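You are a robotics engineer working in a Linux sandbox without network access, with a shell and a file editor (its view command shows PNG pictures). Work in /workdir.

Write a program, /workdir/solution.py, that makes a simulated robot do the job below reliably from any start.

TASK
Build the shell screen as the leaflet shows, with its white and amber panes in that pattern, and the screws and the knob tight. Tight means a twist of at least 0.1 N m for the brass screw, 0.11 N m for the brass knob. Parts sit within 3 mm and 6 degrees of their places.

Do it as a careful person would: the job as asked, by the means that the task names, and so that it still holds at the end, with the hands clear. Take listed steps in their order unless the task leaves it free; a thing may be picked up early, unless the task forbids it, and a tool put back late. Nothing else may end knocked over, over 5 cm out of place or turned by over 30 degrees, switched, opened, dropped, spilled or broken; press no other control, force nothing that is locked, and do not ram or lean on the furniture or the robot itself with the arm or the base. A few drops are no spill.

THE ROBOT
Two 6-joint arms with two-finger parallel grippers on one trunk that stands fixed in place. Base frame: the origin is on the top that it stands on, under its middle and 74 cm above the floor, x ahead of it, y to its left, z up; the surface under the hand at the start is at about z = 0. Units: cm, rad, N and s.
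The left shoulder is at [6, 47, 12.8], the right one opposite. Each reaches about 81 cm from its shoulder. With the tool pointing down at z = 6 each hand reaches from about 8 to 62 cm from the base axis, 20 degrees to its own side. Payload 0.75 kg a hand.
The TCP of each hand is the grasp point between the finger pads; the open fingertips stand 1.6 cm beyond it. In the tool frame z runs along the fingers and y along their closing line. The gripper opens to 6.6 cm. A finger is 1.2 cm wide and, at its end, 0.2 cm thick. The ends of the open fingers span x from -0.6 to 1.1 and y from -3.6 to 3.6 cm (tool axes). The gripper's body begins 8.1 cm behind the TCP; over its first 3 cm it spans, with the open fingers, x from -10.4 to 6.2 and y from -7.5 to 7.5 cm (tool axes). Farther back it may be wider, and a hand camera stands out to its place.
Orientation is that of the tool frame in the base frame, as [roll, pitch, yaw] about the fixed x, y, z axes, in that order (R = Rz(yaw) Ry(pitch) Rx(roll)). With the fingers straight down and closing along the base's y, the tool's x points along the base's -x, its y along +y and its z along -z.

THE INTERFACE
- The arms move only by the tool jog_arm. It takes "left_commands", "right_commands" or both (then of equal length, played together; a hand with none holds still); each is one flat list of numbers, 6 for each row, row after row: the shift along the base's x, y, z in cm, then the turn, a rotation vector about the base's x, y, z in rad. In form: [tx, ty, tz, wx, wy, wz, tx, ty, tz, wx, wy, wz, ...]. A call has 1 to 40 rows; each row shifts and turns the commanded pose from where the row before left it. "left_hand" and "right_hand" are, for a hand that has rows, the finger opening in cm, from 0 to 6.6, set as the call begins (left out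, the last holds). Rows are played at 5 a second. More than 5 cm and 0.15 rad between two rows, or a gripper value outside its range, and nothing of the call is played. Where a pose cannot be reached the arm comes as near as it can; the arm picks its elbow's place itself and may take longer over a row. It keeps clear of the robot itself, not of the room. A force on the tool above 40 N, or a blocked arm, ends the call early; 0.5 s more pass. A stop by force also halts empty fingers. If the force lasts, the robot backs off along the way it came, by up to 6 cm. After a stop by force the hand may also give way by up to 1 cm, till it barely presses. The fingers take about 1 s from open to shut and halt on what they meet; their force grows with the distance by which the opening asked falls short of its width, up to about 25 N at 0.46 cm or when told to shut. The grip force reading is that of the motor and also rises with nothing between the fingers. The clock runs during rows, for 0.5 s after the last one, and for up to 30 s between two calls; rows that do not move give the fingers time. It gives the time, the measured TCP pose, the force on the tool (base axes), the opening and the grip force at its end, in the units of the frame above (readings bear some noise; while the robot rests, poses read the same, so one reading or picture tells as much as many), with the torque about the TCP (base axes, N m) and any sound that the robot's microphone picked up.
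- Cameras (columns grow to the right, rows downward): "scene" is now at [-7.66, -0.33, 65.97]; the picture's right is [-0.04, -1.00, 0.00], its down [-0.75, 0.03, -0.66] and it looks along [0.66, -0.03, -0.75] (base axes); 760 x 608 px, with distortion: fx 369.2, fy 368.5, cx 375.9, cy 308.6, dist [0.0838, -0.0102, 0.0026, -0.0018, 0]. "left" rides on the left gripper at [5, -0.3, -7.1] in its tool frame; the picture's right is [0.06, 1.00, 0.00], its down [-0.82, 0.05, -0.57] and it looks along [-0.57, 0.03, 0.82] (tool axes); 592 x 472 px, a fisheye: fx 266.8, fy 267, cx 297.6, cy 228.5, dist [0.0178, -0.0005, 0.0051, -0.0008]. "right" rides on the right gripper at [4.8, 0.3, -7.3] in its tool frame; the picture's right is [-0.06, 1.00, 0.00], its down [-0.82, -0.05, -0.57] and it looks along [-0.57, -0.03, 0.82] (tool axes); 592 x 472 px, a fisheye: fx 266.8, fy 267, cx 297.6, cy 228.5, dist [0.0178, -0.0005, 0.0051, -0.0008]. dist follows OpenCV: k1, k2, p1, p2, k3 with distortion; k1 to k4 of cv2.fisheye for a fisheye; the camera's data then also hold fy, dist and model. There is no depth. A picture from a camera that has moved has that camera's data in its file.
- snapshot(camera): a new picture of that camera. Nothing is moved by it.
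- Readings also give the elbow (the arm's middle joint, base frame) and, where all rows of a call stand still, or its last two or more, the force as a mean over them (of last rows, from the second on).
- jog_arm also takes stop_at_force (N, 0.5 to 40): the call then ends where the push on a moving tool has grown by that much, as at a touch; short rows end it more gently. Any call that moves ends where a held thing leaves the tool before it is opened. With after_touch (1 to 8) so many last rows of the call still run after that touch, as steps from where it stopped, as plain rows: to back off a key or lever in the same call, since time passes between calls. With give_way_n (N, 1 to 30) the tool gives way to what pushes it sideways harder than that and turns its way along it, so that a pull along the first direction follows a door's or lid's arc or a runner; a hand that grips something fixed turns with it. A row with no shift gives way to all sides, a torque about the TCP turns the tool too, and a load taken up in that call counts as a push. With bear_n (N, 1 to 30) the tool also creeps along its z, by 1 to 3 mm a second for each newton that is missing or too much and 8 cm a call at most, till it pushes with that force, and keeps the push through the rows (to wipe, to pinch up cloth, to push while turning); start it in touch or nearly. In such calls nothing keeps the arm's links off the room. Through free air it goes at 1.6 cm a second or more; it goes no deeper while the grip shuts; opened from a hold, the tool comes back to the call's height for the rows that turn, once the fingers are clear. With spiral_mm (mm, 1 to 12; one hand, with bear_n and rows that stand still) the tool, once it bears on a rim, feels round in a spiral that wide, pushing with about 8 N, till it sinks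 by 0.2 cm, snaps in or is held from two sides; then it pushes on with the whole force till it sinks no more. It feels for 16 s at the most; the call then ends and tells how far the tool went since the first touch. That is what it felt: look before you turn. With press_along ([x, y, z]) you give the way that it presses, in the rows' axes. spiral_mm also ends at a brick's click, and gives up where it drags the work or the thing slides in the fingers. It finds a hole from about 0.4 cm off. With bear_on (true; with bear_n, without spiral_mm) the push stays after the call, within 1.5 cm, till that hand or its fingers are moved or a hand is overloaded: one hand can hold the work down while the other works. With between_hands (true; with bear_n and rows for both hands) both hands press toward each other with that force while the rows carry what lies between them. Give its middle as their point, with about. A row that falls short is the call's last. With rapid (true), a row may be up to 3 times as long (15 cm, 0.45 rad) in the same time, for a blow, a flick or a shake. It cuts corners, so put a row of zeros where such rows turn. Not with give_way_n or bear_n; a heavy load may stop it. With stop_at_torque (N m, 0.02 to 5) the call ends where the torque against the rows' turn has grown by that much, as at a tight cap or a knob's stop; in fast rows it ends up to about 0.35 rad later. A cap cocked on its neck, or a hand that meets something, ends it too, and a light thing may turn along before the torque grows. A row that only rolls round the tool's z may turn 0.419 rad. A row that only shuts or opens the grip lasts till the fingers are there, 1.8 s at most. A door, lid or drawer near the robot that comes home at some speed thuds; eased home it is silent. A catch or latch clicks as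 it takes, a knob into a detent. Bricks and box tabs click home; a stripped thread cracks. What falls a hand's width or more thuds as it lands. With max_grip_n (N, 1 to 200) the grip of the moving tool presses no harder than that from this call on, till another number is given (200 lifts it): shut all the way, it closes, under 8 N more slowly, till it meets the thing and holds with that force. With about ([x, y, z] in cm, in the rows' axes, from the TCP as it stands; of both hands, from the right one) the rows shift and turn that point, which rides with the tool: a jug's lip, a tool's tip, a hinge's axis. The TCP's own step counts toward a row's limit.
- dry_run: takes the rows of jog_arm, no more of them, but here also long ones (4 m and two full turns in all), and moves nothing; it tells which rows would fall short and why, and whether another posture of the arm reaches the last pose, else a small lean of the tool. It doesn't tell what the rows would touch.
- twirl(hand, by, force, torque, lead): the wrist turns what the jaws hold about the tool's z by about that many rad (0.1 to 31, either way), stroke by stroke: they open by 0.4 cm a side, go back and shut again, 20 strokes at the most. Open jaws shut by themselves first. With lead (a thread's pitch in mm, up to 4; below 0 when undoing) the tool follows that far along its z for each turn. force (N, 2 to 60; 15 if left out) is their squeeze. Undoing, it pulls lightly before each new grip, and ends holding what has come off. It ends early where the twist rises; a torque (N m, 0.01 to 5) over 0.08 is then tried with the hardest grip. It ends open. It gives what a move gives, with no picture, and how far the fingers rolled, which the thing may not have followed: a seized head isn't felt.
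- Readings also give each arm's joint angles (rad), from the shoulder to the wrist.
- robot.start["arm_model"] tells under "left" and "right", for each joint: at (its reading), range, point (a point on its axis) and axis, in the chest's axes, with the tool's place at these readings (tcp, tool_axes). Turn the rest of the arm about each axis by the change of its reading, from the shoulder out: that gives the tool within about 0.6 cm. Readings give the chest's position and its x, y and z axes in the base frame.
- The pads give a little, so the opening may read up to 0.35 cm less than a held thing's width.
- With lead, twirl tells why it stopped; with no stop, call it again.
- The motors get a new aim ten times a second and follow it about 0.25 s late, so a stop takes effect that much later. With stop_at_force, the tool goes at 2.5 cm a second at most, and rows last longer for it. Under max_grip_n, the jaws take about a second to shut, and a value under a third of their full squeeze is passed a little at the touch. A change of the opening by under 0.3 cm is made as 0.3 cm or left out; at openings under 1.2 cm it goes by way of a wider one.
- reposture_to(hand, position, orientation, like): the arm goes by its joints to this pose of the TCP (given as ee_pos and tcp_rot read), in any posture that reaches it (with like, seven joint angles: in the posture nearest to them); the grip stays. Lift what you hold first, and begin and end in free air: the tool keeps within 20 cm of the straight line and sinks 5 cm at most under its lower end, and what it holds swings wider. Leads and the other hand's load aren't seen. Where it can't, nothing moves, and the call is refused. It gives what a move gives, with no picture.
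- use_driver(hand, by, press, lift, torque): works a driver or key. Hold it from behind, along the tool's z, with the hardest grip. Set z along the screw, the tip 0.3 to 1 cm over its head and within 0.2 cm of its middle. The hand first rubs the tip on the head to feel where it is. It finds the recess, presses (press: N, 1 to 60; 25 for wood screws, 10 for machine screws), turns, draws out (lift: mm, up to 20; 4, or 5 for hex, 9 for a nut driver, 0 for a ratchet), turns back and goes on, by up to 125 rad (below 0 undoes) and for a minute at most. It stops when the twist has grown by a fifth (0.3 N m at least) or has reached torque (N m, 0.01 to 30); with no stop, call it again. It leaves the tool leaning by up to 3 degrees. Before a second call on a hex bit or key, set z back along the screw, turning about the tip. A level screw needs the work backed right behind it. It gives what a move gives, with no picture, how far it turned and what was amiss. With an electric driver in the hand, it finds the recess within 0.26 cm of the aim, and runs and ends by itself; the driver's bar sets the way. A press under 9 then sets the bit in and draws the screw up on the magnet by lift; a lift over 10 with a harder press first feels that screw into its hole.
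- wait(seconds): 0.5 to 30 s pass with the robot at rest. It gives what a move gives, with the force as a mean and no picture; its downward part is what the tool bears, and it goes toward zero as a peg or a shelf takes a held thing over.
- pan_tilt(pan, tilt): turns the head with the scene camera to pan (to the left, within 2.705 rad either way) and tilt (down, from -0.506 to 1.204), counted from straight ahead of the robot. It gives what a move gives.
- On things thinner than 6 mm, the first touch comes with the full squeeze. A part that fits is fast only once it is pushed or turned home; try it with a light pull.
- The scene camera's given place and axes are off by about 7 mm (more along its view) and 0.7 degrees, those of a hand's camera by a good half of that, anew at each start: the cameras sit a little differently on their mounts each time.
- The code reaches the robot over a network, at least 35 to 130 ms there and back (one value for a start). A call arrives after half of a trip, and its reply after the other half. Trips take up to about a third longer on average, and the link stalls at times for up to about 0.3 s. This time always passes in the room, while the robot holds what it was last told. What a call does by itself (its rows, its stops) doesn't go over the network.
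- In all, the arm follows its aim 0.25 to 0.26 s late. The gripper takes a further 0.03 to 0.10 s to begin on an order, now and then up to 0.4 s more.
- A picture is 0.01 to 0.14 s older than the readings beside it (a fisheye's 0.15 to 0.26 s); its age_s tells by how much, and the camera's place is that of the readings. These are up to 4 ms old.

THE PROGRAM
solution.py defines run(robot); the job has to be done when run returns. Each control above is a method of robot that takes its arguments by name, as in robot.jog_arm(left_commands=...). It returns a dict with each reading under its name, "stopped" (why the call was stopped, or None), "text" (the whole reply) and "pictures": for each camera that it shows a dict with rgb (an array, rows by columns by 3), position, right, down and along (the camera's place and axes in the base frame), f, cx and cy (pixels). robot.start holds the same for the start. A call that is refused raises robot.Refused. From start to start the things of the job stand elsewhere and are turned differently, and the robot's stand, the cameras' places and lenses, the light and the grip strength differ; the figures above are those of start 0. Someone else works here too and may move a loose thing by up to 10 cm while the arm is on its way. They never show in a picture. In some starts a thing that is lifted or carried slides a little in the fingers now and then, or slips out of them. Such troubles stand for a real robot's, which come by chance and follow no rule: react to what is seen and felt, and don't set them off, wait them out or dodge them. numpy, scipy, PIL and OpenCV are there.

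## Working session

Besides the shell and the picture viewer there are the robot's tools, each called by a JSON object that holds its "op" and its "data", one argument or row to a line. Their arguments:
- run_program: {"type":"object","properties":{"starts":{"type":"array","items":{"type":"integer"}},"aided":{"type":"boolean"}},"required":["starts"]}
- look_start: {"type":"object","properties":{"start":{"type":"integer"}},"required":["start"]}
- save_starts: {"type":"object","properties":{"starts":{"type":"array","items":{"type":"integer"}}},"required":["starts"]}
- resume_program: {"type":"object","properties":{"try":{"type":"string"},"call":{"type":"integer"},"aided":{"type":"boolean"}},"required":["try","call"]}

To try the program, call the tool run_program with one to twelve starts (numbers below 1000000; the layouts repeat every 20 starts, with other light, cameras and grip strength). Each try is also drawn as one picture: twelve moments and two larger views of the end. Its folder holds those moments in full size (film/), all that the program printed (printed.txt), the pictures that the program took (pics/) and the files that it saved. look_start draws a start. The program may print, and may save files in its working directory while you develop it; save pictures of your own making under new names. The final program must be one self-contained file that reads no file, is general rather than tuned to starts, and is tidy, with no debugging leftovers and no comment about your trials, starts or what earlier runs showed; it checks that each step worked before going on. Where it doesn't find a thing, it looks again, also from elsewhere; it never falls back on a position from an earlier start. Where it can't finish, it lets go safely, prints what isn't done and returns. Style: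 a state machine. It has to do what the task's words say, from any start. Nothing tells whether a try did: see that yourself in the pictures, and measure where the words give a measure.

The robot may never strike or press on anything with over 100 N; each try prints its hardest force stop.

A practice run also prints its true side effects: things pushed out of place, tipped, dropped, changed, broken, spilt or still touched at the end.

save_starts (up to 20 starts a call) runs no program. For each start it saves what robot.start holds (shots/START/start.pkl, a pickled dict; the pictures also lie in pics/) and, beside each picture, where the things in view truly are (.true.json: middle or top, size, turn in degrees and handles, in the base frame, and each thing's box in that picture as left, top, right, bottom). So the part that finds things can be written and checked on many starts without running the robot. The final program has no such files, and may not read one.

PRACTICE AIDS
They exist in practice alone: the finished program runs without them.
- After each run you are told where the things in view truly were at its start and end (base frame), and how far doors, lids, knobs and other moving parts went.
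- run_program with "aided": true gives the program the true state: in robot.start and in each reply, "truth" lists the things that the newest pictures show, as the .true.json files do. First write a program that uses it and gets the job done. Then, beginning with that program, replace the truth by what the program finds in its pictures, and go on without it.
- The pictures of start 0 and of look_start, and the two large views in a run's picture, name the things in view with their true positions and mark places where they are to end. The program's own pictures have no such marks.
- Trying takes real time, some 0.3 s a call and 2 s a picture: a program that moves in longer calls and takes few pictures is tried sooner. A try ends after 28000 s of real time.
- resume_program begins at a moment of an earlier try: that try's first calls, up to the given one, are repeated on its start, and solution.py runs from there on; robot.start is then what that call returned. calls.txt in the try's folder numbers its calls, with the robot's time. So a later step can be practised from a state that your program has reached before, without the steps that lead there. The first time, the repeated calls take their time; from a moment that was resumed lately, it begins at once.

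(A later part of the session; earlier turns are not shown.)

```bash
cd /workdir/tmp; cat vis0.py kin0.py geo.py
```

```text
import numpy as np, cv2, pickle, itertools
from scipy.spatial.transform import Rotation as Ro
from scipy.optimize import least_squares
def T(p=(0,0,0),R=None):
    M=np.eye(4); M[:3,3]=p
    if R is not None: M[:3,:3]=R
    return M
def rz(d): return Ro.from_euler('z',d,degrees=True).as_matrix()
def inv(M): return T(-M[:3,:3].T@M[:3,3],M[:3,:3].T)
def ap(M,X): return X@M[:3,:3].T+M[:3,3]
def ex(d): return T(d[:3],Ro.from_rotvec(d[3:]).as_matrix())
def lg(M): return np.r_[M[:3,3],Ro.from_matrix(M[:3,:3]).as_rotvec()]
def campose(p):
    R=np.c_[p['right'],p['down'],p['along']]; u,_,v=np.linalg.svd(R); return T(p['position'],u@v)
def proj(p,X):
    k=p['dist']
    if p['model']=='fisheye':
        r=np.hypot(X[...,0],X[...,1])+1e-12; t=np.arctan2(r,X[...,2]); t2=t*t
        s=t*(1+t2*(k[0]+t2*(k[1]+t2*(k[2]+t2*k[3]))))/r
        x,y=X[...,0]*s,X[...,1]*s
    else:
        a,b=X[...,0]/X[...,2],X[...,1]/X[...,2]; r2=a*a+b*b
        s=1+r2*(k[0]+r2*(k[1]+r2*k[4]))
        x=a*s+2*k[2]*a*b+k[3]*(r2+2*a*a); y=b*s+k[2]*(r2+2*b*b)+2*k[3]*a*b
    return np.stack([p['cx']+p['f']*x,p['cy']+p['fy']*y],-1)
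def rays(p,uv):
    uv=np.asarray(uv,float)
    x=(uv[...,0]-p['cx'])/p['f']; y=(uv[...,1]-p['cy'])/p['fy']; k=p['dist']
    if p['model']=='fisheye':
        d=np.hypot(x,y)+1e-12; t=d.copy()
        for _ in range(8):
            t2=t*t; t=d/(1+t2*(k[0]+t2*(k[1]+t2*(k[2]+t2*k[3]))))
        return np.stack([np.sin(t)*x/d,np.sin(t)*y/d,np.cos(t)],-1)
    a,b=x.copy(),y.copy()
    for _ in range(12):
        r2=a*a+b*b; s=1+r2*(k[0]+r2*(k[1]+r2*k[4]))
        a,b=(x-2*k[2]*a*b-k[3]*(r2+2*a*a))/s,(y-k[2]*(r2+2*b*b)-2*k[3]*a*b)/s
    v=np.stack([a,b,np.ones_like(a)],-1); return v/np.linalg.norm(v,axis=-1,keepdims=True)
def plane_view(pic,Tcam,origin,ax,ay,w,h,ppc):
    """orthographic resampling of a plane; Tcam = camera pose in the plane's coordinates"""
    a=(np.arange(int(w*ppc))+.5)/ppc-w/2; b=-((np.arange(int(h*ppc))+.5)/ppc-h/2)
    X=np.array(origin)+a[None,:,None]*np.array(ax)+b[:,None,None]*np.array(ay)
    uv=proj(pic,ap(inv(Tcam),X)).astype(np.float32)
    return cv2.remap(pic['rgb'],uv[...,0],uv[...,1],cv2.INTER_CUBIC)
from vis0 import *
IDX=[0,1,3,4,5,6]
class Kin:
    def __init__(s,start,h):
        m=start['arm_model'][h]; c=np.array(start['chest position'])
        s.q0=np.array(m['at'])[IDX]; s.lim=np.array(m['range'])[IDX]
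        s.P=np.array(m['point'])[IDX]+c; A=np.array(m['axis'])[IDX]; s.A=A/np.linalg.norm(A,axis=1)[:,None]
        u,_,v=np.linalg.svd(np.array(m['tool_axes']).T); s.T0=T(np.array(m['tcp'])+c,u@v)
    def fk(s,q,jac=False):
        M=np.eye(4); P=[];A=[]
        Rs=Ro.from_rotvec(s.A*(q-s.q0)[:,None]).as_matrix()
        for i in range(6):
            P.append(ap(M,s.P[i])); A.append(M[:3,:3]@s.A[i])
            M=M@T(s.P[i]-Rs[i]@s.P[i],Rs[i])
        M=M@s.T0
        if not jac: return M
        P=np.array(P);A=np.array(A)
        return M,np.c_[np.cross(A,M[:3,3]-P),A].T
    def ik(s,G,q):
        q=np.array(q,float); W=np.array([1,1,1,20,20,20.])
        for _ in range(60):
            M,J=s.fk(q,True); e=np.r_[G[:3,3]-M[:3,3],Ro.from_matrix(G[:3,:3]@M[:3,:3].T).as_rotvec()]*W
            if np.abs(e).max()<1e-4: break
            J=J*W[:,None]; d=np.linalg.solve(J.T@J+0.05*np.eye(6),J.T@e); d*=min(1,0.3/np.abs(d).max())
            q=np.clip(q+d,s.lim[:,0],s.lim[:,1])
        return q,np.abs(e).max()
def rpose(r,h): return T(r[h+'_ee_pos'],Ro.from_euler('xyz',r[h+'_tcp_rot']).as_matrix())
def rq(r,h): return np.array(r[h+'_joint angles'])[IDX]
from kin0 import *
from scipy.spatial import ConvexHull
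from scipy.ndimage import gaussian_filter1d
WOOD,DARK,BRASS,WHITE,AMBER,PINE=range(1,7)
def box(x0,x1,y0,y1,z0,z1,m=WOOD): return np.array(list(itertools.product((x0,x1),(y0,y1),(z0,z1))),float),m
def rod(x,y,prof,m,n=16):
    a=np.arange(n)*2*np.pi/n
    return np.concatenate([np.c_[x+r*np.cos(a),y+r*np.sin(a),np.full(n,z)] for r,z in prof]),m
class Shape:
    def __init__(s,pieces,step=0.08):
        s.ends=[];s.pieces=[];P=[];D=[];N=[];E=[]
        for V,m in pieces:
            H=ConvexHull(V); eq=H.equations
            s.pieces.append((eq[np.unique(np.round(eq,5),axis=0,return_index=True)[1]],m))
            for i,nb in enumerate(H.neighbors):
                for j in nb[nb>i]:
                    if eq[i,:3]@eq[j,:3]>0.9999: continue
                    ia,ib=np.intersect1d(H.simplices[i],H.simplices[j]); a,b=V[ia],V[ib]; l=np.linalg.norm(b-a)
                    if l<0.05: continue
                    n=max(1,int(round(l/step))); t=(np.arange(n)+.5)/n
                    P.append(a+t[:,None]*(b-a)); D.append(np.tile((b-a)/l,(n,1))); N.append(np.tile([eq[i,:3],eq[j,:3]],(n,1,1))); E.append(np.full(n,len(E))); s.ends.append((len(s.pieces)-1,ia,ib))
        s.P,s.D,s.N,s.E=map(np.concatenate,(P,D,N,E))
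def cast(scene,R):
    """nearest hit of rays R from the camera: depth, body, material, normal (camera frame), normal's z (body frame)"""
    n=len(R); t=np.full(n,np.inf); B=np.full(n,-1); M=np.zeros(n,int); N=np.zeros((n,3)); Z=np.zeros(n)
    for b,(sh,Tb) in enumerate(scene):
        o=inv(Tb)[:3,3]; d=R@Tb[:3,:3]
        for eq,m in sh.pieces:
            den=d@eq[:,:3].T; den[np.abs(den)<1e-9]=1e-9
            tt=-(eq[:,:3]@o+eq[:,3])/den
            tin=np.where(den<0,tt,-np.inf); k=tin.argmax(1); t0=tin[np.arange(n),k]
            hit=(t0<np.where(den>0,tt,np.inf).min(1))&(t0>0)&(t0<t-1e-6)
            t[hit]=t0[hit]; B[hit]=b; M[hit]=m; N[hit]=eq[k[hit],:3]@Tb[:3,:3].T; Z[hit]=eq[k[hit],2]
    return t,B,M,N,Z
def edges(pic,scene,mask=None,gap=2.5,clear=2.0):
    """visible edge points of scene[0]"""
    sh,Tb=scene[0]; o=inv(Tb)[:3,3]
    face=np.einsum('nij,nj->ni',sh.N,o-sh.P)>0
    smooth=np.einsum('ni,ni->n',sh.N[:,0],sh.N[:,1])>0.8
    X=ap(Tb,sh.P); ok=face.any(1)&~(smooth&face.all(1))&(X[:,2]>0.3*np.linalg.norm(X,axis=1))
    idx=np.flatnonzero(ok); X=X[idx]; u=proj(pic,X); h,w=pic['rgb'].shape[:2]
    ok=(u[:,0]>5)&(u[:,0]<w-6)&(u[:,1]>5)&(u[:,1]<h-6)
    if mask is not None: ok[ok]=~mask[u[ok,1].round().astype(int),u[ok,0].round().astype(int)]
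    idx,X,u=idx[ok],X[ok],u[ok]
    tg=(proj(pic,X+0.01*sh.D[idx]@Tb[:3,:3].T)-u); ln=np.linalg.norm(tg,axis=1)+1e-9; tg/=ln[:,None]
    cs=np.floor(np.cumsum(np.minimum(ln*8,gap))/gap); k=np.diff(cs,prepend=-1)>0
    idx,X,u,tg=idx[k],X[k],u[k],tg[k]; nr=np.c_[-tg[:,1],tg[:,0]]
    offs=np.array([-0.05,0.05,-clear,clear])
    t,B,M,N,Z=[a.reshape((4,len(u))+a.shape[1:]) for a in cast(scene,rays(pic,(u+offs[:,None,None]*nr).reshape(-1,2)))]
    r=np.linalg.norm(X,axis=1); near=(np.abs(t[:2]-r)<0.08)&(B[:2]==0)
    def same(a,b): return (M[a]==M[b])&((M[a]==0)|(np.einsum('ni,ni->n',N[a],N[b])>0.8))
    tf=np.where(np.isfinite(t),t,1e3)
    ok=near.any(0)&(np.minimum(tf[0],tf[1])>r-0.08)&(~same(0,1)|(np.abs(tf[0]-tf[1])>1.0))
    free=same(0,2)&same(1,3)
    return dict(P=sh.P[idx][ok],D=sh.D[idx][ok],E=sh.E[idx][ok],u=u[ok],n=nr[ok],M=M[:2].T[ok],Z=Z[:2].T[ok],free=free[ok],idx=idx[ok])
def samp(img,u):
    sh=u.shape[:-1]; u=u.reshape(-1,2).astype(np.float32); pad=-len(u)%512
    u=np.r_[u,np.zeros((pad,2),np.float32)].reshape(-1,512,2)
    o=cv2.remap(img,u,None,cv2.INTER_LINEAR,borderMode=cv2.BORDER_REPLICATE)
    o=o.reshape((-1,)+img.shape[2:]); return o[:len(o)-pad].reshape(sh+img.shape[2:])
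def jac(pic,Tb,P):
    X=ap(Tb,P); u=proj(pic,X)
    dU=np.stack([(proj(pic,X+1e-3*Tb[:3,i])-u)/1e-3 for i in range(3)],-1)
    return u,np.concatenate([dU,np.cross(P[:,None,:],dU)],-1)
def adj(M):
    A=np.zeros((6,6)); R=M[:3,:3]; A[:3,:3]=A[3:,3:]=R; A[:3,3:]=np.cross(M[:3,3],R.T).T; return A
def overlay(pic,us,sc=2,cols=((0,255,255),(255,0,255),(255,255,0),(0,0,255)),gamma=.75):
    im=cv2.resize((255*(pic['rgb']/255.)**gamma).astype(np.uint8),None,fx=sc,fy=sc,interpolation=cv2.INTER_CUBIC)
    for u,c in zip(us,itertools.cycle(cols)):
        for x,y in u:
            X,Y=int(round((x+.5)*sc-.5)),int(round((y+.5)*sc-.5))
            if 0<=Y<im.shape[0]-1 and 0<=X<im.shape[1]-1: im[Y:Y+1+(sc>2),X:X+1+(sc>2)]=c
    return im
def sig(x): return 1/(1+np.exp(-np.clip(x,-30,30)))
def coarse(pic,P,nr,pmap,Tb,cov,n0=3000,sigmas=(4,3,2,1.5,1),seed=0):
    """P: outline points, nr: outward normals in the picture"""
    rng=np.random.default_rng(seed)
    u,J=jac(pic,Tb,P); Jn=np.einsum('ni,nij->nj',nr,J); Li=np.linalg.inv(cov)
    d=rng.multivariate_normal(np.zeros(6),cov,n0); d[0]=0
    for s in sigmas:
        m=cv2.GaussianBlur(pmap,(0,0),s*.6)
        U=u+np.einsum('nij,kj->kni',J,d)
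        sc=(samp(m,U-s*nr)*(1-samp(m,U+s*nr))).mean(1)-0.004*np.einsum('ki,ij,kj->k',d,Li,d)
        o=np.argsort(-sc)[:24]; best=d[o[0]],sc[o[0]]
        C=np.linalg.inv(4*Li+Jn.T@Jn/len(P)/(s*.45)**2)
        d=np.r_[d[o],np.repeat(d[o],40,0)+rng.multivariate_normal(np.zeros(6),C,960)]
    return Tb@ex(best[0]),best[1]
def profile(img,u,nr,L):
    t=np.arange(-L-2,L+2.01,.5); tg=np.c_[nr[:,1],-nr[:,0]]
    U=u[:,None]+t[None,:,None]*nr[:,None]
    I=(samp(img,U)+samp(img,U+tg[:,None])+samp(img,U-tg[:,None]))/3
    a,b=I[:,:-8],I[:,8:]
    g=np.linalg.norm(I[:,6:-2]-I[:,2:-6],axis=2)
    return t[4:-4],g,a,b
def peak(t,g,score,sd):
    s=np.where((g[:,1:-1]>=g[:,:-2])&(g[:,1:-1]>g[:,2:]),score[:,1:-1],0)
    k=(s*np.exp(-.5*(t[1:-1]/sd)**2)).argmax(1)+1; i=np.arange(len(g))
    a,b,c=g[i,k-1],g[i,k],g[i,k+1]
    return t[k]+.25*np.clip((a-c)/np.minimum(a-2*b+c,-1e-6),-1,1),s[i,k-1]
def normals(pic,Tb,P,D):
    u=proj(pic,ap(Tb,P)); tg=proj(pic,ap(Tb,P+.01*D))-u; tg/=np.linalg.norm(tg,axis=1)[:,None]+1e-12
    return u,np.c_[-tg[:,1],tg[:,0]]
def coarse(pic,P,nr,pmap,Tb,cov,n0=3000,sigmas=(4,3,2,1.5,1),seed=0):
    rng=np.random.default_rng(seed)
    u,J=jac(pic,Tb,P); Jn=np.einsum('ni,nij->nj',nr,J); Li=np.linalg.inv(cov)
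    d=rng.multivariate_normal(np.zeros(6),cov,n0); d[0]=0
    for s in sigmas:
        m=cv2.GaussianBlur(pmap,(0,0),s*.6)
        R=Tb[:3,:3]@Ro.from_rotvec(d[:,3:]).as_matrix()
        U=proj(pic,(P@R.transpose(0,2,1)+ap(Tb,d[:,:3])[:,None]).astype(np.float32))
        sc=(samp(m,U-s*nr)*(1-samp(m,U+s*nr))).mean(1)-0.004*np.einsum('ki,ij,kj->k',d,Li,d)
        o=np.argsort(-sc)[:24]; best=d[o[0]],sc[o[0]]
        C=np.linalg.inv(4*Li+Jn.T@Jn/len(P)/(s*.45)**2)
        d=np.r_[d[o],np.repeat(d[o],40,0)+rng.multivariate_normal(np.zeros(6),C,960)]
    return Tb@ex(best[0]),best[1]
a_=np.arange(12)*np.pi/6
FING=[np.array([(.89,0,1.56),(-.13,0,1.5),(1.19,.79,-.07),(1.66,1.84,-2.47),(-2.1,.55,-3.95),(-2.35,.65,-5.0),(1.9,2.4,-4.5)]),
 np.array([(1.85+.85*np.cos(t),y,-5.05+.85*np.sin(t)) for t in a_ for y in(.75,3.1)]+[(x,y,z) for x in(-1.9,2.2) for y in(.77,3.1) for z in(-5.7,-7.5)])]
def finger_mask(pic,Ttool,w,grow=4):
    m=np.zeros(pic['rgb'].shape[:2],np.uint8)
    for V in FING:
        for sg in(1,-1):
            W=(V+[0,w/2,0])*[1,sg,1]; t=np.linspace(0,1,6)[:,None,None,None]
            X=(W[:,None]*t+W[None]*(1-t)).reshape(-1,3)
            cv2.fillConvexPoly(m,cv2.convexHull(proj(pic,ap(Ttool,X)).round().astype(np.int32)),1)
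    yy,xx=np.indices(m.shape); m[np.hypot(xx-pic['cx'],yy-pic['cy'])>296]=1
    return cv2.dilate(m,cv2.getStructuringElement(cv2.MORPH_ELLIPSE,(2*grow+1,)*2))>0
def woodness(c):
    c=c.astype(np.float32); r,g,b=c[...,0],c[...,1],c[...,2]
    return sig(((r-g)/(r+g+16)-.19)/.035)
def measure(pic,e,Tb,L):
    u,nr=normals(pic,Tb,e['P'],e['D'])
    t,g,a,b=profile(pic['rgb'].astype(np.float32),u,nr,L)
    M,Z=e['M'],e['Z']; wa,wb=woodness(a),woodness(b)
    f=lambda m,w:np.where(m[:,None]==WOOD,.1+.9*w,np.where(m[:,None]==0,1-.7*w,1))
    s=g/(g+20)*f(M[:,0],wa)*f(M[:,1],wb)
    br=np.where(M==DARK,-2,Z); d=np.where((M>0).all(1),br[:,1]-br[:,0],0)[:,None]
    s*=np.where(np.abs(d)>.5,(b.sum(-1)-a.sum(-1))*d>0,1)
    d,q=peak(t,g,s,L*.7)
    return u+d[:,None]*nr,nr,q
def refine(pic,e,Tb,T0,cov,Ls=(4,3,2)):
    Li=np.linalg.inv(cov)
    for L in Ls:
        m,nr,q=measure(pic,e,Tb,L)
        for _ in range(4):
            u,J=jac(pic,Tb,e['P']); Jn=np.einsum('ni,nij->nj',nr,J); r=((m-u)*nr).sum(1)
            w=q*np.where(e['free'],1,.3)/(1+(r/(L*.3))**2)
            H=Li+Jn.T@(Jn*w[:,None]); Tb=Tb@ex(np.linalg.solve(H,Jn.T@(w*r)-Li@lg(inv(T0)@Tb)))
    return Tb,np.linalg.inv(H),(m,nr,q,r)
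def armcov(Tb,st=.8,sr=.06):
    A=adj(inv(Tb)); return A@np.diag([st**2]*3+[sr**2]*3)@A.T
def locate(pic,sh,T0,cov,mask,others=(),pm=woodness,mat=WOOD):
    e=edges(pic,[(sh,T0)]+list(others),mask,gap=4)
    k=(e['M']==mat).sum(1)==1; k&=((e['M']==0)|(e['M']==DARK)).any(1)
    nr=e['n'][k]*np.where(e['M'][k,0]==mat,1,-1)[:,None]
    Tb,sc=coarse(pic,e['P'][k],nr,pm(pic['rgb']),T0,cov)
    D=Tb@inv(T0)
    e=edges(pic,[(sh,Tb)]+[(a,D@b) for a,b in others],mask)
    Tb,C,o=refine(pic,e,Tb,T0,cov)
    return Tb,C,e,o,sc
def load(run):
    return [(n,c,r['pictures'][c],s,r.get('truth')) for n,c,r,s in pickle.load(open(f'/workdir/runs/{run}/log.pkl','rb'))]
def bundle(make,par,views,its=4,free=None,verbose=True):
    """views: list of [pic,mask,Tb,T0,cov]; make(par)->pieces"""
    free=free or list(par)
    for it in range(its):
        sh=Shape(make(par)); dP=[]
        H=np.eye(len(free))/.3**2; gv=np.zeros(len(free)); rs=[]; keep=[]
        Vs=[np.concatenate([v for v,m in make(par)])]+[np.concatenate([v for v,m in make({**par,k:par[k]+1e-3})]) for k in free]
        off=np.cumsum([0]+[len(v) for v,m in make(par)])
        for v in views:
            pic,mask,Tb,T0,cov=v
            e=edges(pic,[(sh,Tb)],mask)
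            Tb,C,(m,nr,q,r)=refine(pic,e,Tb,T0,cov,(3,2) if it<2 else (2,)); v[2]=Tb
            u,J=jac(pic,Tb,e['P']); Jn=np.einsum('ni,nij->nj',nr,J)
            # motion of each edge point with each parameter: that of the nearest collinear vertices
            Jp=np.zeros((len(u),len(free)))
            for E in np.unique(e['E']):
                k=e['E']==E; pi,a,b=sh.ends[E]; a+=off[pi]; b+=off[pi]
                t=np.linalg.norm(e['P'][k]-Vs[0][a],axis=1)/np.linalg.norm(Vs[0][b]-Vs[0][a])
                for j in range(len(free)):
                    dv=(Vs[j+1]-Vs[0])/1e-3; Jp[k,j]=((dv[a]*(1-t[:,None])+dv[b]*t[:,None])*Jn[k,:3]).sum(1)
            w=q*np.where(e['free'],1,.3)/(1+(r/(1.5 if it<2 else .7))**2)
            r=((m-u)*nr).sum(1); C=np.linalg.inv(np.linalg.inv(cov)+Jn.T@(Jn*w[:,None])); B=Jp.T@(Jn*w[:,None]); H+=Jp.T@(Jp*w[:,None])-B@C@B.T; gv+=Jp.T@(w*r)-B@C@(Jn.T@(w*r)); rs.append(r[q>.3]); keep.append((e,m,q,u))
        d=np.linalg.solve(H,gv)
        for k,x in zip(free,d): par[k]+=x
        print(it,'median |r|',np.round(np.median(np.abs(np.concatenate(rs))),3))
    print({k:(round(float(par[k]),3),round(float(s),3)) for k,s in zip(free,np.sqrt(np.diag(np.linalg.inv(H))))})
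    return keep
```

View /workdir/start0/pics/000_scene.png

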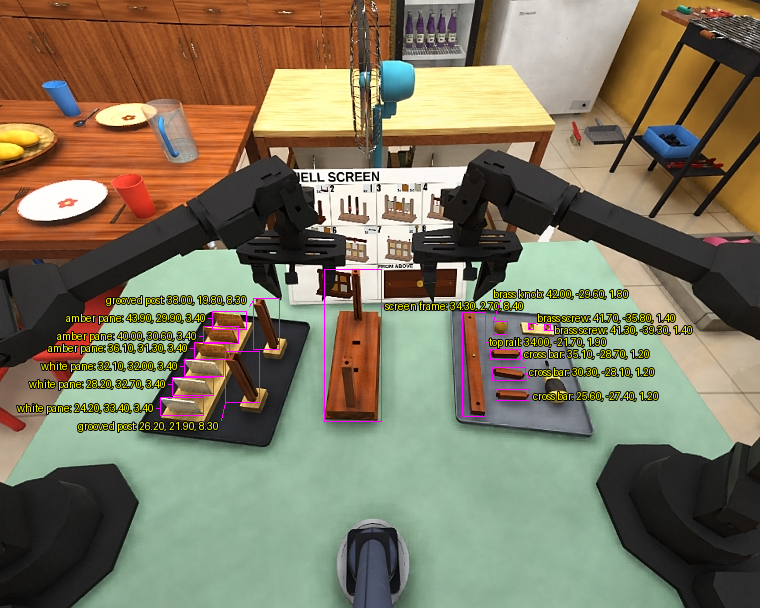

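```bash
cd /workdir/tmp; cat head.py mframe.py mframe2.py mframe3.py mtray.py fing2.py mont.py z.py; cat ../solution.py | sed -n 30,90p
```

```text
import numpy as np, pickle
from scipy.spatial.transform import Rotation as Ro
def pose(r,h): return np.array(r[h+'_ee_pos']), Ro.from_euler('xyz',r[h+'_tcp_rot']).as_matrix()
def down(yaw,pitch=0,roll=0):
    R0=np.diag([-1.,1,-1])
    return Ro.from_euler('z',yaw,degrees=True).as_matrix()@Ro.from_euler('y',-pitch,degrees=True).as_matrix()@Ro.from_euler('x',roll,degrees=True).as_matrix()@R0
LOG=[]
class X:
    def __init__(s,robot):
        s.robot=robot; s.r=robot.start; s.cmd={h:pose(robot.start,h) for h in('left','right')}
    def go(s,h,p,R=None,hand=None,step=3,fix=0,**kw):
        p0,R0=s.cmd[h]; p=np.array(p,float)
        if R is None: R=R0
        d=p-p0; w=Ro.from_matrix(R@R0.T).as_rotvec()
        n=int(max(1,np.ceil(np.linalg.norm(d)/step),np.ceil(np.linalg.norm(w)/0.14)))
        rows=list(np.r_[d,w]/n)*n+[0]*(12 if hand is None else 36)
        kw[h+'_commands']=[float(x) for x in rows]
        if hand is not None: kw[h+'_hand']=hand
        r=s.robot.jog_arm(**kw); s.cmd[h]=(p,R); s.r=r
        q,Q=pose(r,h)
        print(h,'cmd',np.round(p,2),'err',np.round(q-p,2),np.round(np.degrees(Ro.from_matrix(Q@R.T).as_rotvec()),1),r['stopped'],r[h+'_ft_force'],r[h+'_gripper_width'],r[h+'_grip_force'])
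        return r
    def snap(s,c,name):
        r=s.robot.snapshot(camera=c)
        LOG.append((name,c,r,s.r))
        return r
    def look(s,h,tgt,yaw,pitch,dist,name,hand=None):
        R=down(yaw,pitch)
        p=np.array(tgt)+R@np.array([5,0,-7.1])*(dist/8.68-1)
        r=s.go(h,p,R,hand); s.snap(h,name)
        return r
    def save(s): pickle.dump(LOG,open('log.pkl','wb'))
from geo import *
np.set_printoptions(precision=2,suppress=True,linewidth=170)
V,cams=pickle.load(open('fing.pkl','rb'))
par=dict(bx=12.5,by=4.5,bz=3.0,px=12.,py=5.,pz=.6,e0=9.5,e1=11.5,ey=.8,gd=.45,gw=.2,gm=.55,fz=.8,mx=3.4,mw=.48,ml=.78,hx=10.7,hr=.28)
def cheek(x0,x1,s,p,z0,z1):
    return np.array([(x,s*y,z) for x in(x0,x1) for y,z in((p['ey'],z0),(p['gw'],z0),(p['gw'],z1-p['fz']),(p['gm'],z1),(p['ey'],z1))]),WOOD
def make(p):
    o=[box(-p['bx'],p['bx'],-p['by'],p['by'],p['pz'],p['bz']),box(-p['px'],p['px'],-p['py'],p['py'],0,p['pz'])]
    for s in(1,-1):
        o.append(box(s*(p['e0']+p['gd']),s*p['e1'],-p['ey'],p['ey'],p['bz'],16.8))
        o+=[cheek(s*p['e0'],s*(p['e0']+p['gd']),k,p,p['bz'],16.8) for k in(1,-1)]
        o.append(box(s*p['mx']-p['mw'],s*p['mx']+p['mw'],-p['ml'],p['ml'],p['bz']-.01,p['bz']+.002,DARK))
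        o.append(rod(s*p['hx'],0,[(p['hr'],16.79),(p['hr'],16.802)],DARK))
    return o
if __name__=='__main__':
    sh=Shape(make(par)); views=[]; names=[]
    for run,F,ns in(('002_start0',T([34.3,2.7,0],rz(-4)),'frame_side frame_side2 post_top'),('005_start0',T([23.2,4,0],rz(-9)),'after s0 f_side_hi f_side f_low f_diag e_top e_in f_mort x')):
        L=pickle.load(open(f'../runs/{run}/log.pkl','rb'))
        for l in L:
            n,c=l[:2]
            if n not in ns.split(): continue
            pic=l[2]['pictures'][c]; T0=inv(campose(pic))@F; cov=armcov(T0); mask=finger_mask(pic,cams[0,c],6.59)
            Tb,C,e,o,sc=locate(pic,sh,T0,cov,mask); views.append([pic,mask,Tb,T0,cov]); names.append(n)
            d=F@inv(Tb)@inv(campose(pic)); print(n,round(sc,2),np.median(np.abs(o[3])),(F@inv(Tb))[:3,3]-pic['position'],np.degrees(lg(d)[3:]))
    keep=bundle(make,par,views,8)
    out=[]
    for v,k in zip(views,keep):
        im=overlay(v[0],[k[3]],2); im[cv2.resize(v[1].astype(np.uint8),None,fx=2,fy=2)>0]//=2
        out.append(cv2.resize(im[::-1,::-1],None,fx=.4,fy=.4,interpolation=cv2.INTER_AREA))
    out+=[out[0]*0]*(-len(out)%4)
    cv2.imwrite('a.png',np.vstack([np.hstack(out[i:i+4]) for i in range(0,len(out),4)])[...,::-1])
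    pickle.dump((par,names,views),open('mframe.pkl','wb'))
from mframe import *
par,names,views=pickle.load(open('mframe.pkl','rb'))
for _ in range(2): keep=bundle(make,par,views,7)
pickle.dump((par,names,views),open('mframe2.pkl','wb'))
out=[]
for n,(x,y,h) in (('f_low',(80,290,60)),('f_low',(380,280,60)),('f_diag',(375,320,60)),('f_mort',(120,300,60)),('e_top',(312,260,40)),('e_in',(315,185,40)),('e_in',(305,280,50)),('f_mort',(250,237,30))):
    i=names.index(n); sc=240//h; im=overlay(views[i][0],[keep[i][3]],sc)[::-1,::-1]
    out.append(cv2.resize(im[(y-h)*sc:(y+h)*sc,(x-h)*sc:(x+h)*sc],(480,480)))
cv2.imwrite('a.png',np.vstack([np.hstack(out[i:i+4]) for i in range(0,len(out),4)])[...,::-1])
from mframe import *
par,names,views=pickle.load(open('mframe2.pkl','rb'))
k=.98
par={a:b*k for a,b in par.items()}; par.update(px=12.5,py=5.,bz=2.99,pz=.85,z0=.2)
for v in views:
    v[2][:3,3]*=k; v[2]=v[2]@T([0,0,-.336])
def make2(p):
    o=make(p); o[1]=box(-p['px'],p['px'],-p['py'],p['py'],p['z0'],p['pz']); return o
for _ in range(2): keep=bundle(make2,par,views,7,[a for a in par if a not in('px',)])
pickle.dump((par,names,views),open('mframe3.pkl','wb'))
out=[]
for n,(x,y,h) in (('f_low',(80,290,40)),('f_low',(400,290,40)),('f_diag',(385,335,40)),('f_side',(420,290,30))):
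    i=names.index(n); sc=240//h; im=overlay(views[i][0],[keep[i][3]],sc)[::-1,::-1]
    out.append(cv2.resize(im[(y-h)*sc:(y+h)*sc,(x-h)*sc:(x+h)*sc],(480,480)))
cv2.imwrite('a.png',np.vstack([np.hstack(out[i:i+4]) for i in range(0,len(out),4)])[...,::-1])
from geo import *
np.set_printoptions(precision=2,suppress=True,linewidth=170)
V,cams=pickle.load(open('fing.pkl','rb'))
par=dict(rl=12.05,rw=1.25,rh=1.9,hx=10.62,hr=.33,sr=.3,st=2.9,bl=2.55,bw=.6,bh=1.6,tl=3.0,tw=.17,t1=1.6,t0=0.,
 x0=35.1,y0=-28.7,a0=-94.,x1=30.3,y1=-28.1,a1=-103.,x2=25.6,y2=-27.4,a2=-96.,kx=42.,ky=-29.6,kr=1.3,kh=1.5,k2=.4,kh2=2.4,px=41.5,py=-37.55,pa=-98.,pl=3.2,pw=1.3,ph=.9,sd=1.75,hd=.55,h0=1.6,h1=2.0,sh=.3)
def put(ps,x,y,a,z=.4): return [(ap(T([x,y,z],rz(a)),v),m) for v,m in ps]
def make(p):
    o=put([box(-p['rl'],p['rl'],-p['rw'],p['rw'],0,p['rh']),rod(0,0,[(p['sr'],p['rh']),(p['sr'],p['st'])],BRASS)]+[rod(s*p['hx'],0,[(p['hr'],p['rh']-.01),(p['hr'],p['rh']+.002)],DARK) for s in(1,-1)],34,-21.7,-8)
    for i in range(3):
        o+=put([box(-p['bl'],p['bl'],-p['bw'],p['bw'],0,p['bh'])]+[box(s*p['bl'],s*p['tl'],-p['tw'],p['tw'],p['t0'],p['t1']) for s in(1,-1)],p[f'x{i}'],p[f'y{i}'],p[f'a{i}'])
    o+=put([rod(0,0,[(p['kr'],0),(p['kr'],p['kh']),(p['k2'],p['kh2'])],BRASS,24)],p['kx'],p['ky'],0)
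    o+=put([box(-p['pl'],p['pl'],-p['pw'],p['pw'],0,p['ph'],PINE)]+[rod(s*p['sd'],0,pr,BRASS) for s in(1,-1) for pr in([(p['hd'],p['h0']),(p['hd'],p['h1']-.1),(p['hd']-.15,p['h1'])],[(p['sh'],p['ph']),(p['sh'],p['h0'])])],p['px'],p['py'],p['pa'])
    return o
sh=Shape(make(par)); views=[]; names=[]
for run,ns in(('002_start0','bar bar2 screws2 knob driver railend railmid'),('005_start0','r_top r_side r_end b_top b_near s_top')):
    for l in pickle.load(open(f'../runs/{run}/log.pkl','rb')):
        n,c=l[:2]
        if n not in ns.split() or n=='screws2': continue
        pic=l[2]['pictures'][c]; T0=inv(campose(pic)); cov=armcov(T0); mask=finger_mask(pic,cams[0,c],6.59)
        Tb,C,e,o,sc=locate(pic,sh,T0,cov,mask); views.append([pic,mask,Tb,T0,cov]); names.append(n)
        d=inv(Tb)@inv(campose(pic)); print(n,round(sc,2),np.median(np.abs(o[3])).round(2),(inv(Tb))[:3,3]-pic['position'],np.degrees(lg(d)[3:]))
keep=bundle(make,par,views,12,[k for k in par if k!='rl'])
out=[]
for n,(x,y,h) in (('b_near',(300,230,80)),('bar2',(300,230,80)),('r_end',(290,220,80)),('railmid',(305,235,40)),('knob',(290,220,40)),('s_top',(300,300,80)),('railmid',(555,330,40)),('b_top',(330,130,80))):
    i=names.index(n); sc=240//h; im=overlay(views[i][0],[keep[i][3]],sc)[::-1,::-1]
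    out.append(cv2.resize(im[(y-h)*sc:(y+h)*sc,(x-h)*sc:(x+h)*sc],(480,480)))
cv2.imwrite('a.png',np.vstack([np.hstack(out[i:i+4]) for i in range(0,len(out),4)])[...,::-1])
from geo import *
np.set_printoptions(precision=2,suppress=True,linewidth=170)
V0=np.array([[3.4,2.4,-4.6],[3.4,.6,-4.5],[2.7,1.2,-2.6],[2.1,.55,-.4],[1.56,-.25,1.88],[1.56,-.34,1.88],[.75,-.41,1.39],[-1.53,.16,-5.16],[-1.45,.3,-5.6],[-1.21,.47,-5.79],[-1.21,.47,-7]])+[0,.4,0]
V0=V0[[2,3,5,6,7,9,10]]
SEG=[(0,1,0,1),(1,2,0,.95),(2,3,.1,.9),(3,4,.03,.95),(5,6,.1,.7)]
def pts(V,w):
    P=[];D=[];S=[]
    for sg in (1,-1):
        W=(V+[0,w/2,0])*[1,sg,1]
        for (a,b,t0,t1),n in zip(SEG,(14,20,8,50,8)):
            t=np.linspace(t0,t1,n)[:,None]
            P.append(W[a]+t*(W[b]-W[a])); D.append(np.tile((W[b]-W[a])/np.linalg.norm(W[b]-W[a])*sg,(n,1)))
    return np.concatenate(P),np.concatenate(D)
def fness(c):
    c=c.astype(np.float32); mx=c.max(-1); mn=c.min(-1)
    return sig((75-mx)/10)*sig((0.45-(mx-mn)/(mx+8))/0.08)
views=[];cams={}
for n,c,r,s in pickle.load(open('../runs/003_start0/log.pkl','rb'))[:6]: views.append(((0,c),r['pictures'][c],s[c+'_gripper_width'],s))
for k in range(20):
    s=pickle.load(open(f'../shots/{k}/start.pkl','rb'))
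    for c in('left','right'): views.append(((k,c),s['pictures'][c],s[c+'_gripper_width'],s))
nom={}
for key,pic,w,s in views:
    if key in cams: continue
    C=inv(rpose(s,key[1]))@campose(pic); nom[key]=inv(C)
    P,D=pts(V0,w); u,nr=normals(pic,inv(C),P,D)
    cams[key],sc=coarse(pic,P,nr,fness(pic['rgb']),inv(C),np.diag([.4**2]*3+[.01**2]*3),sigmas=(8,5,3,2,1))
keys=list(cams); V=V0.copy()
for it,L in enumerate((6,4,3,2)):
    obs=[]
    for key,pic,w,s in views:
        P,D=pts(V,w); u,nr=normals(pic,cams[key],P,D)
        t,g,a,b=profile(pic['rgb'].astype(np.float32),u,nr,L)
        d,q=peak(t,g,np.minimum(g/40,1)*fness(a)*(b.sum(-1)>a.sum(-1)),L)
        obs.append((u+d[:,None]*nr,nr,q>.4))
    def f(x):
        Vn=V+x[:21].reshape(-1,3); r=[x[:21]/.3]
        Cs={k:cams[k]@ex(x[21+6*i:27+6*i]) for i,k in enumerate(keys)}
        for k in keys: r.append(lg(inv(Cs[k])@nom[k])[3:]/.007); r.append((inv(Cs[k])[:3,3]-inv(nom[k])[:3,3])/.25)
        for (key,pic,w,s),(m,nr,ok) in zip(views,obs):
            e=((proj(pic,ap(Cs[key],pts(Vn,w)[0]))-m)*nr).sum(1)[ok]/.5; r.append(np.sign(e)*np.sqrt(np.log1p(e*e))*.7)
        return np.concatenate(r)
    x=np.zeros(21+6*len(keys))
    for _ in range(3):
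        r0=f(x); J=np.array([(f(x+1e-5*e)-r0)/1e-5 for e in np.eye(len(x))]).T; x-=np.linalg.lstsq(J,r0,rcond=None)[0]
    V=V+x[:21].reshape(-1,3); cams={k:cams[k]@ex(x[21+6*i:27+6*i]) for i,k in enumerate(keys)}
    print(it,np.sqrt(np.mean(f(x*0)**2)))
print(V)
E=np.array([np.r_[inv(cams[k])[:3,3]-inv(nom[k])[:3,3],np.degrees(lg(inv(cams[k])@nom[k])[3:])] for k in keys])
print(E[:10]); print(E.mean(0),E.std(0))
for h in('left','right'): print(h,np.mean([inv(cams[k]) for k in keys if k[1]==h],0),np.std([inv(cams[k])[:3,3] for k in keys if k[1]==h],0))
pickle.dump((V,cams),open('fing.pkl','wb'))
out=[overlay(pic,[proj(pic,ap(cams[key],pts(V,w)[0]))],1,gamma=.5) for key,pic,w,s in [views[i] for i in(0,3,5,7,12,17)]]
cv2.imwrite('a.png',np.vstack([np.hstack(out[:3]),np.hstack(out[3:])])[...,::-1])
import sys
from PIL import Image, ImageDraw
def mont(files,out='tmp/a.png',cols=3,crop=None,scale=1.0,rot=True):
    ims=[]
    for f in files:
        a=Image.open(f).convert('RGB') if isinstance(f,str) else Image.fromarray(f)
        if crop: a=a.crop(crop)
        if rot and not (isinstance(f,str) and 'scene' in f): a=a.rotate(180)
        if scale!=1: a=a.resize((int(a.width*scale),int(a.height*scale)),Image.LANCZOS)
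        if isinstance(f,str): ImageDraw.Draw(a).text((2,2),f.split('/')[-1],fill=(255,255,0))
        ims.append(a)
    w=max(i.width for i in ims);h=max(i.height for i in ims)
    W=Image.new('RGB',(w*min(cols,len(ims)),h*((len(ims)+cols-1)//cols)))
    for i,a in enumerate(ims): W.paste(a,((i%cols)*w,(i//cols)*h))
    W.save(out)
if __name__=='__main__':
    import argparse
    p=argparse.ArgumentParser();p.add_argument('f',nargs='+');p.add_argument('-c',type=int,default=3);p.add_argument('-s',type=float,default=1);p.add_argument('--crop');p.add_argument('-o',default='tmp/a.png');p.add_argument('--norot',action='store_true')
    a=p.parse_args()
    mont(a.f,a.o,a.c,tuple(map(int,a.crop.split(','))) if a.crop else None,a.s,not a.norot)
import sys
from PIL import Image
# usage: z.py file:cx,cy,half ...   (coordinates in the rotated picture)
ims=[]
for a in sys.argv[1:]:
    f,c=a.split(':'); x,y,h=map(int,c.split(','))
    im=Image.open(f).convert('RGB')
    if 'scene' not in f: im=im.rotate(180)
    im=im.point(lambda v:int(255*(v/255)**0.7))
    ims.append(im.crop((x-h,y-h,x+h,y+h)).resize((480,480),Image.BICUBIC))
n=min(4,len(ims))
W=Image.new('RGB',(480*n,480*((len(ims)+3)//4)))
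for i,a in enumerate(ims): W.paste(a,((i%4)*480,(i//4)*480))
W.save('tmp/a.png')
        r=s.go(h,p,R,hand); s.snap(h,name)
        return r
    def save(s): pickle.dump(LOG,open('log.pkl','wb'))
def run(robot):
    x=X(robot)
    F=np.array([34.3,2.7,0]); u=np.array([np.cos(np.radians(-4)),np.sin(np.radians(-4)),0]); v=np.array([-u[1],u[0],0]); Z=np.array([0,0,1.])
    def at(p,yaw,pitch,name,h='right'):
        x.go(h,p,down(yaw,pitch)); x.snap(h,name)
    x.go('right',[25,-30,23],down(0))
    E=F-10.7*u
    at(E+21*Z,-4,0,'pre','left')
    x.go('left',E+14.5*Z,hand=4,step=1); x.snap('left','at')
    x.go('left',E+14.5*Z,hand=0); x.snap('left','grip')
    x.go('left',[12,2,14.5],down(0),step=.6); x.snap('left','drag1')
    x.go('left',[12,6,14.5],down(0),step=.6); x.snap('left','drag2')
    x.go('left',[12,6,14.5],down(-30),step=.6); x.snap('left','drag3')
    x.go('left',[12,6,14.5],down(-30),hand=6.6)
    x.go('left',[12,6,22],down(-30)); r=x.snap('left','after')
    t=[t for t in r['truth'] if t['name']=='screen frame'][0]; print(t)
    F=np.r_[t['centre'][:2],0]; a=t['yaw']; u=np.array([np.cos(np.radians(a)),np.sin(np.radians(a)),0]); v=np.array([-u[1],u[0],0])
    # step response
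    x.go('left',F+21*Z,down(a))
    x.snap('left','s0')
    rng=np.random.default_rng(0); S=[]
    p=F+21*Z
    for ax in range(3):
        for d in [0.1]*8+[-0.1]*16+[0.1]*8:
            p=p+np.eye(3)[ax]*d*(1.5 if ax==2 else 1)
            r=x.go('left',p); S.append((x.cmd['left'],{k:v for k,v in r.items() if k!='truth'}))
    for i in range(14):
        p=F+21*Z+rng.normal(size=3)*0.8
        r=x.go('left',p,down(a+rng.normal()*2,rng.normal()*2,rng.normal()*2)); S.append((x.cmd['left'],{k:v for k,v in r.items() if k!='truth'})); x.snap('left',f'j{i}')
    pickle.dump(S,open('steps.pkl','wb'))
    x.go('left',[25,33,25],down(0))
    at(F-12*v+22*Z,90+a,15,'f_side_hi')
    at(F-16*v+14*Z,90+a,45,'f_side')
    at(F-8*v+6*Z+6*u,90+a,35,'f_low')
    at(F-14*v+14*Z+12*u,130+a,30,'f_diag')
    at(F-14*v+20*Z+8*u,90+a,10,'x')
    at(F-3*v+19.5*Z+10*u,90+a,10,'e_top')
    at(F-2*v+19*Z+4*u,30+a,0,'e_in')
    at(F-4*v+20*Z,90+a,0,'x')
    at(F-3*v+7*Z,90+a,-10,'f_mort')
    x.go('right',F-3*v+20*Z,down(90+a))
    at([30,-24,18],82,-20,'r_top')
    at([30,-30,9],82,0,'r_side')
    x.go('right',[22,-24,12],down(0))
    at([20,-20,4],-8,20,'r_end')
    at([30,-28,12],-8,-25,'b_top')
    at([28,-28,4.5],-13,0,'b_near')
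    at([41,-34,6],-8,-25,'s_top')
    x.go('right',[25,-35,25],down(0))
    x.snap('scene','scene')
    x.save()
```

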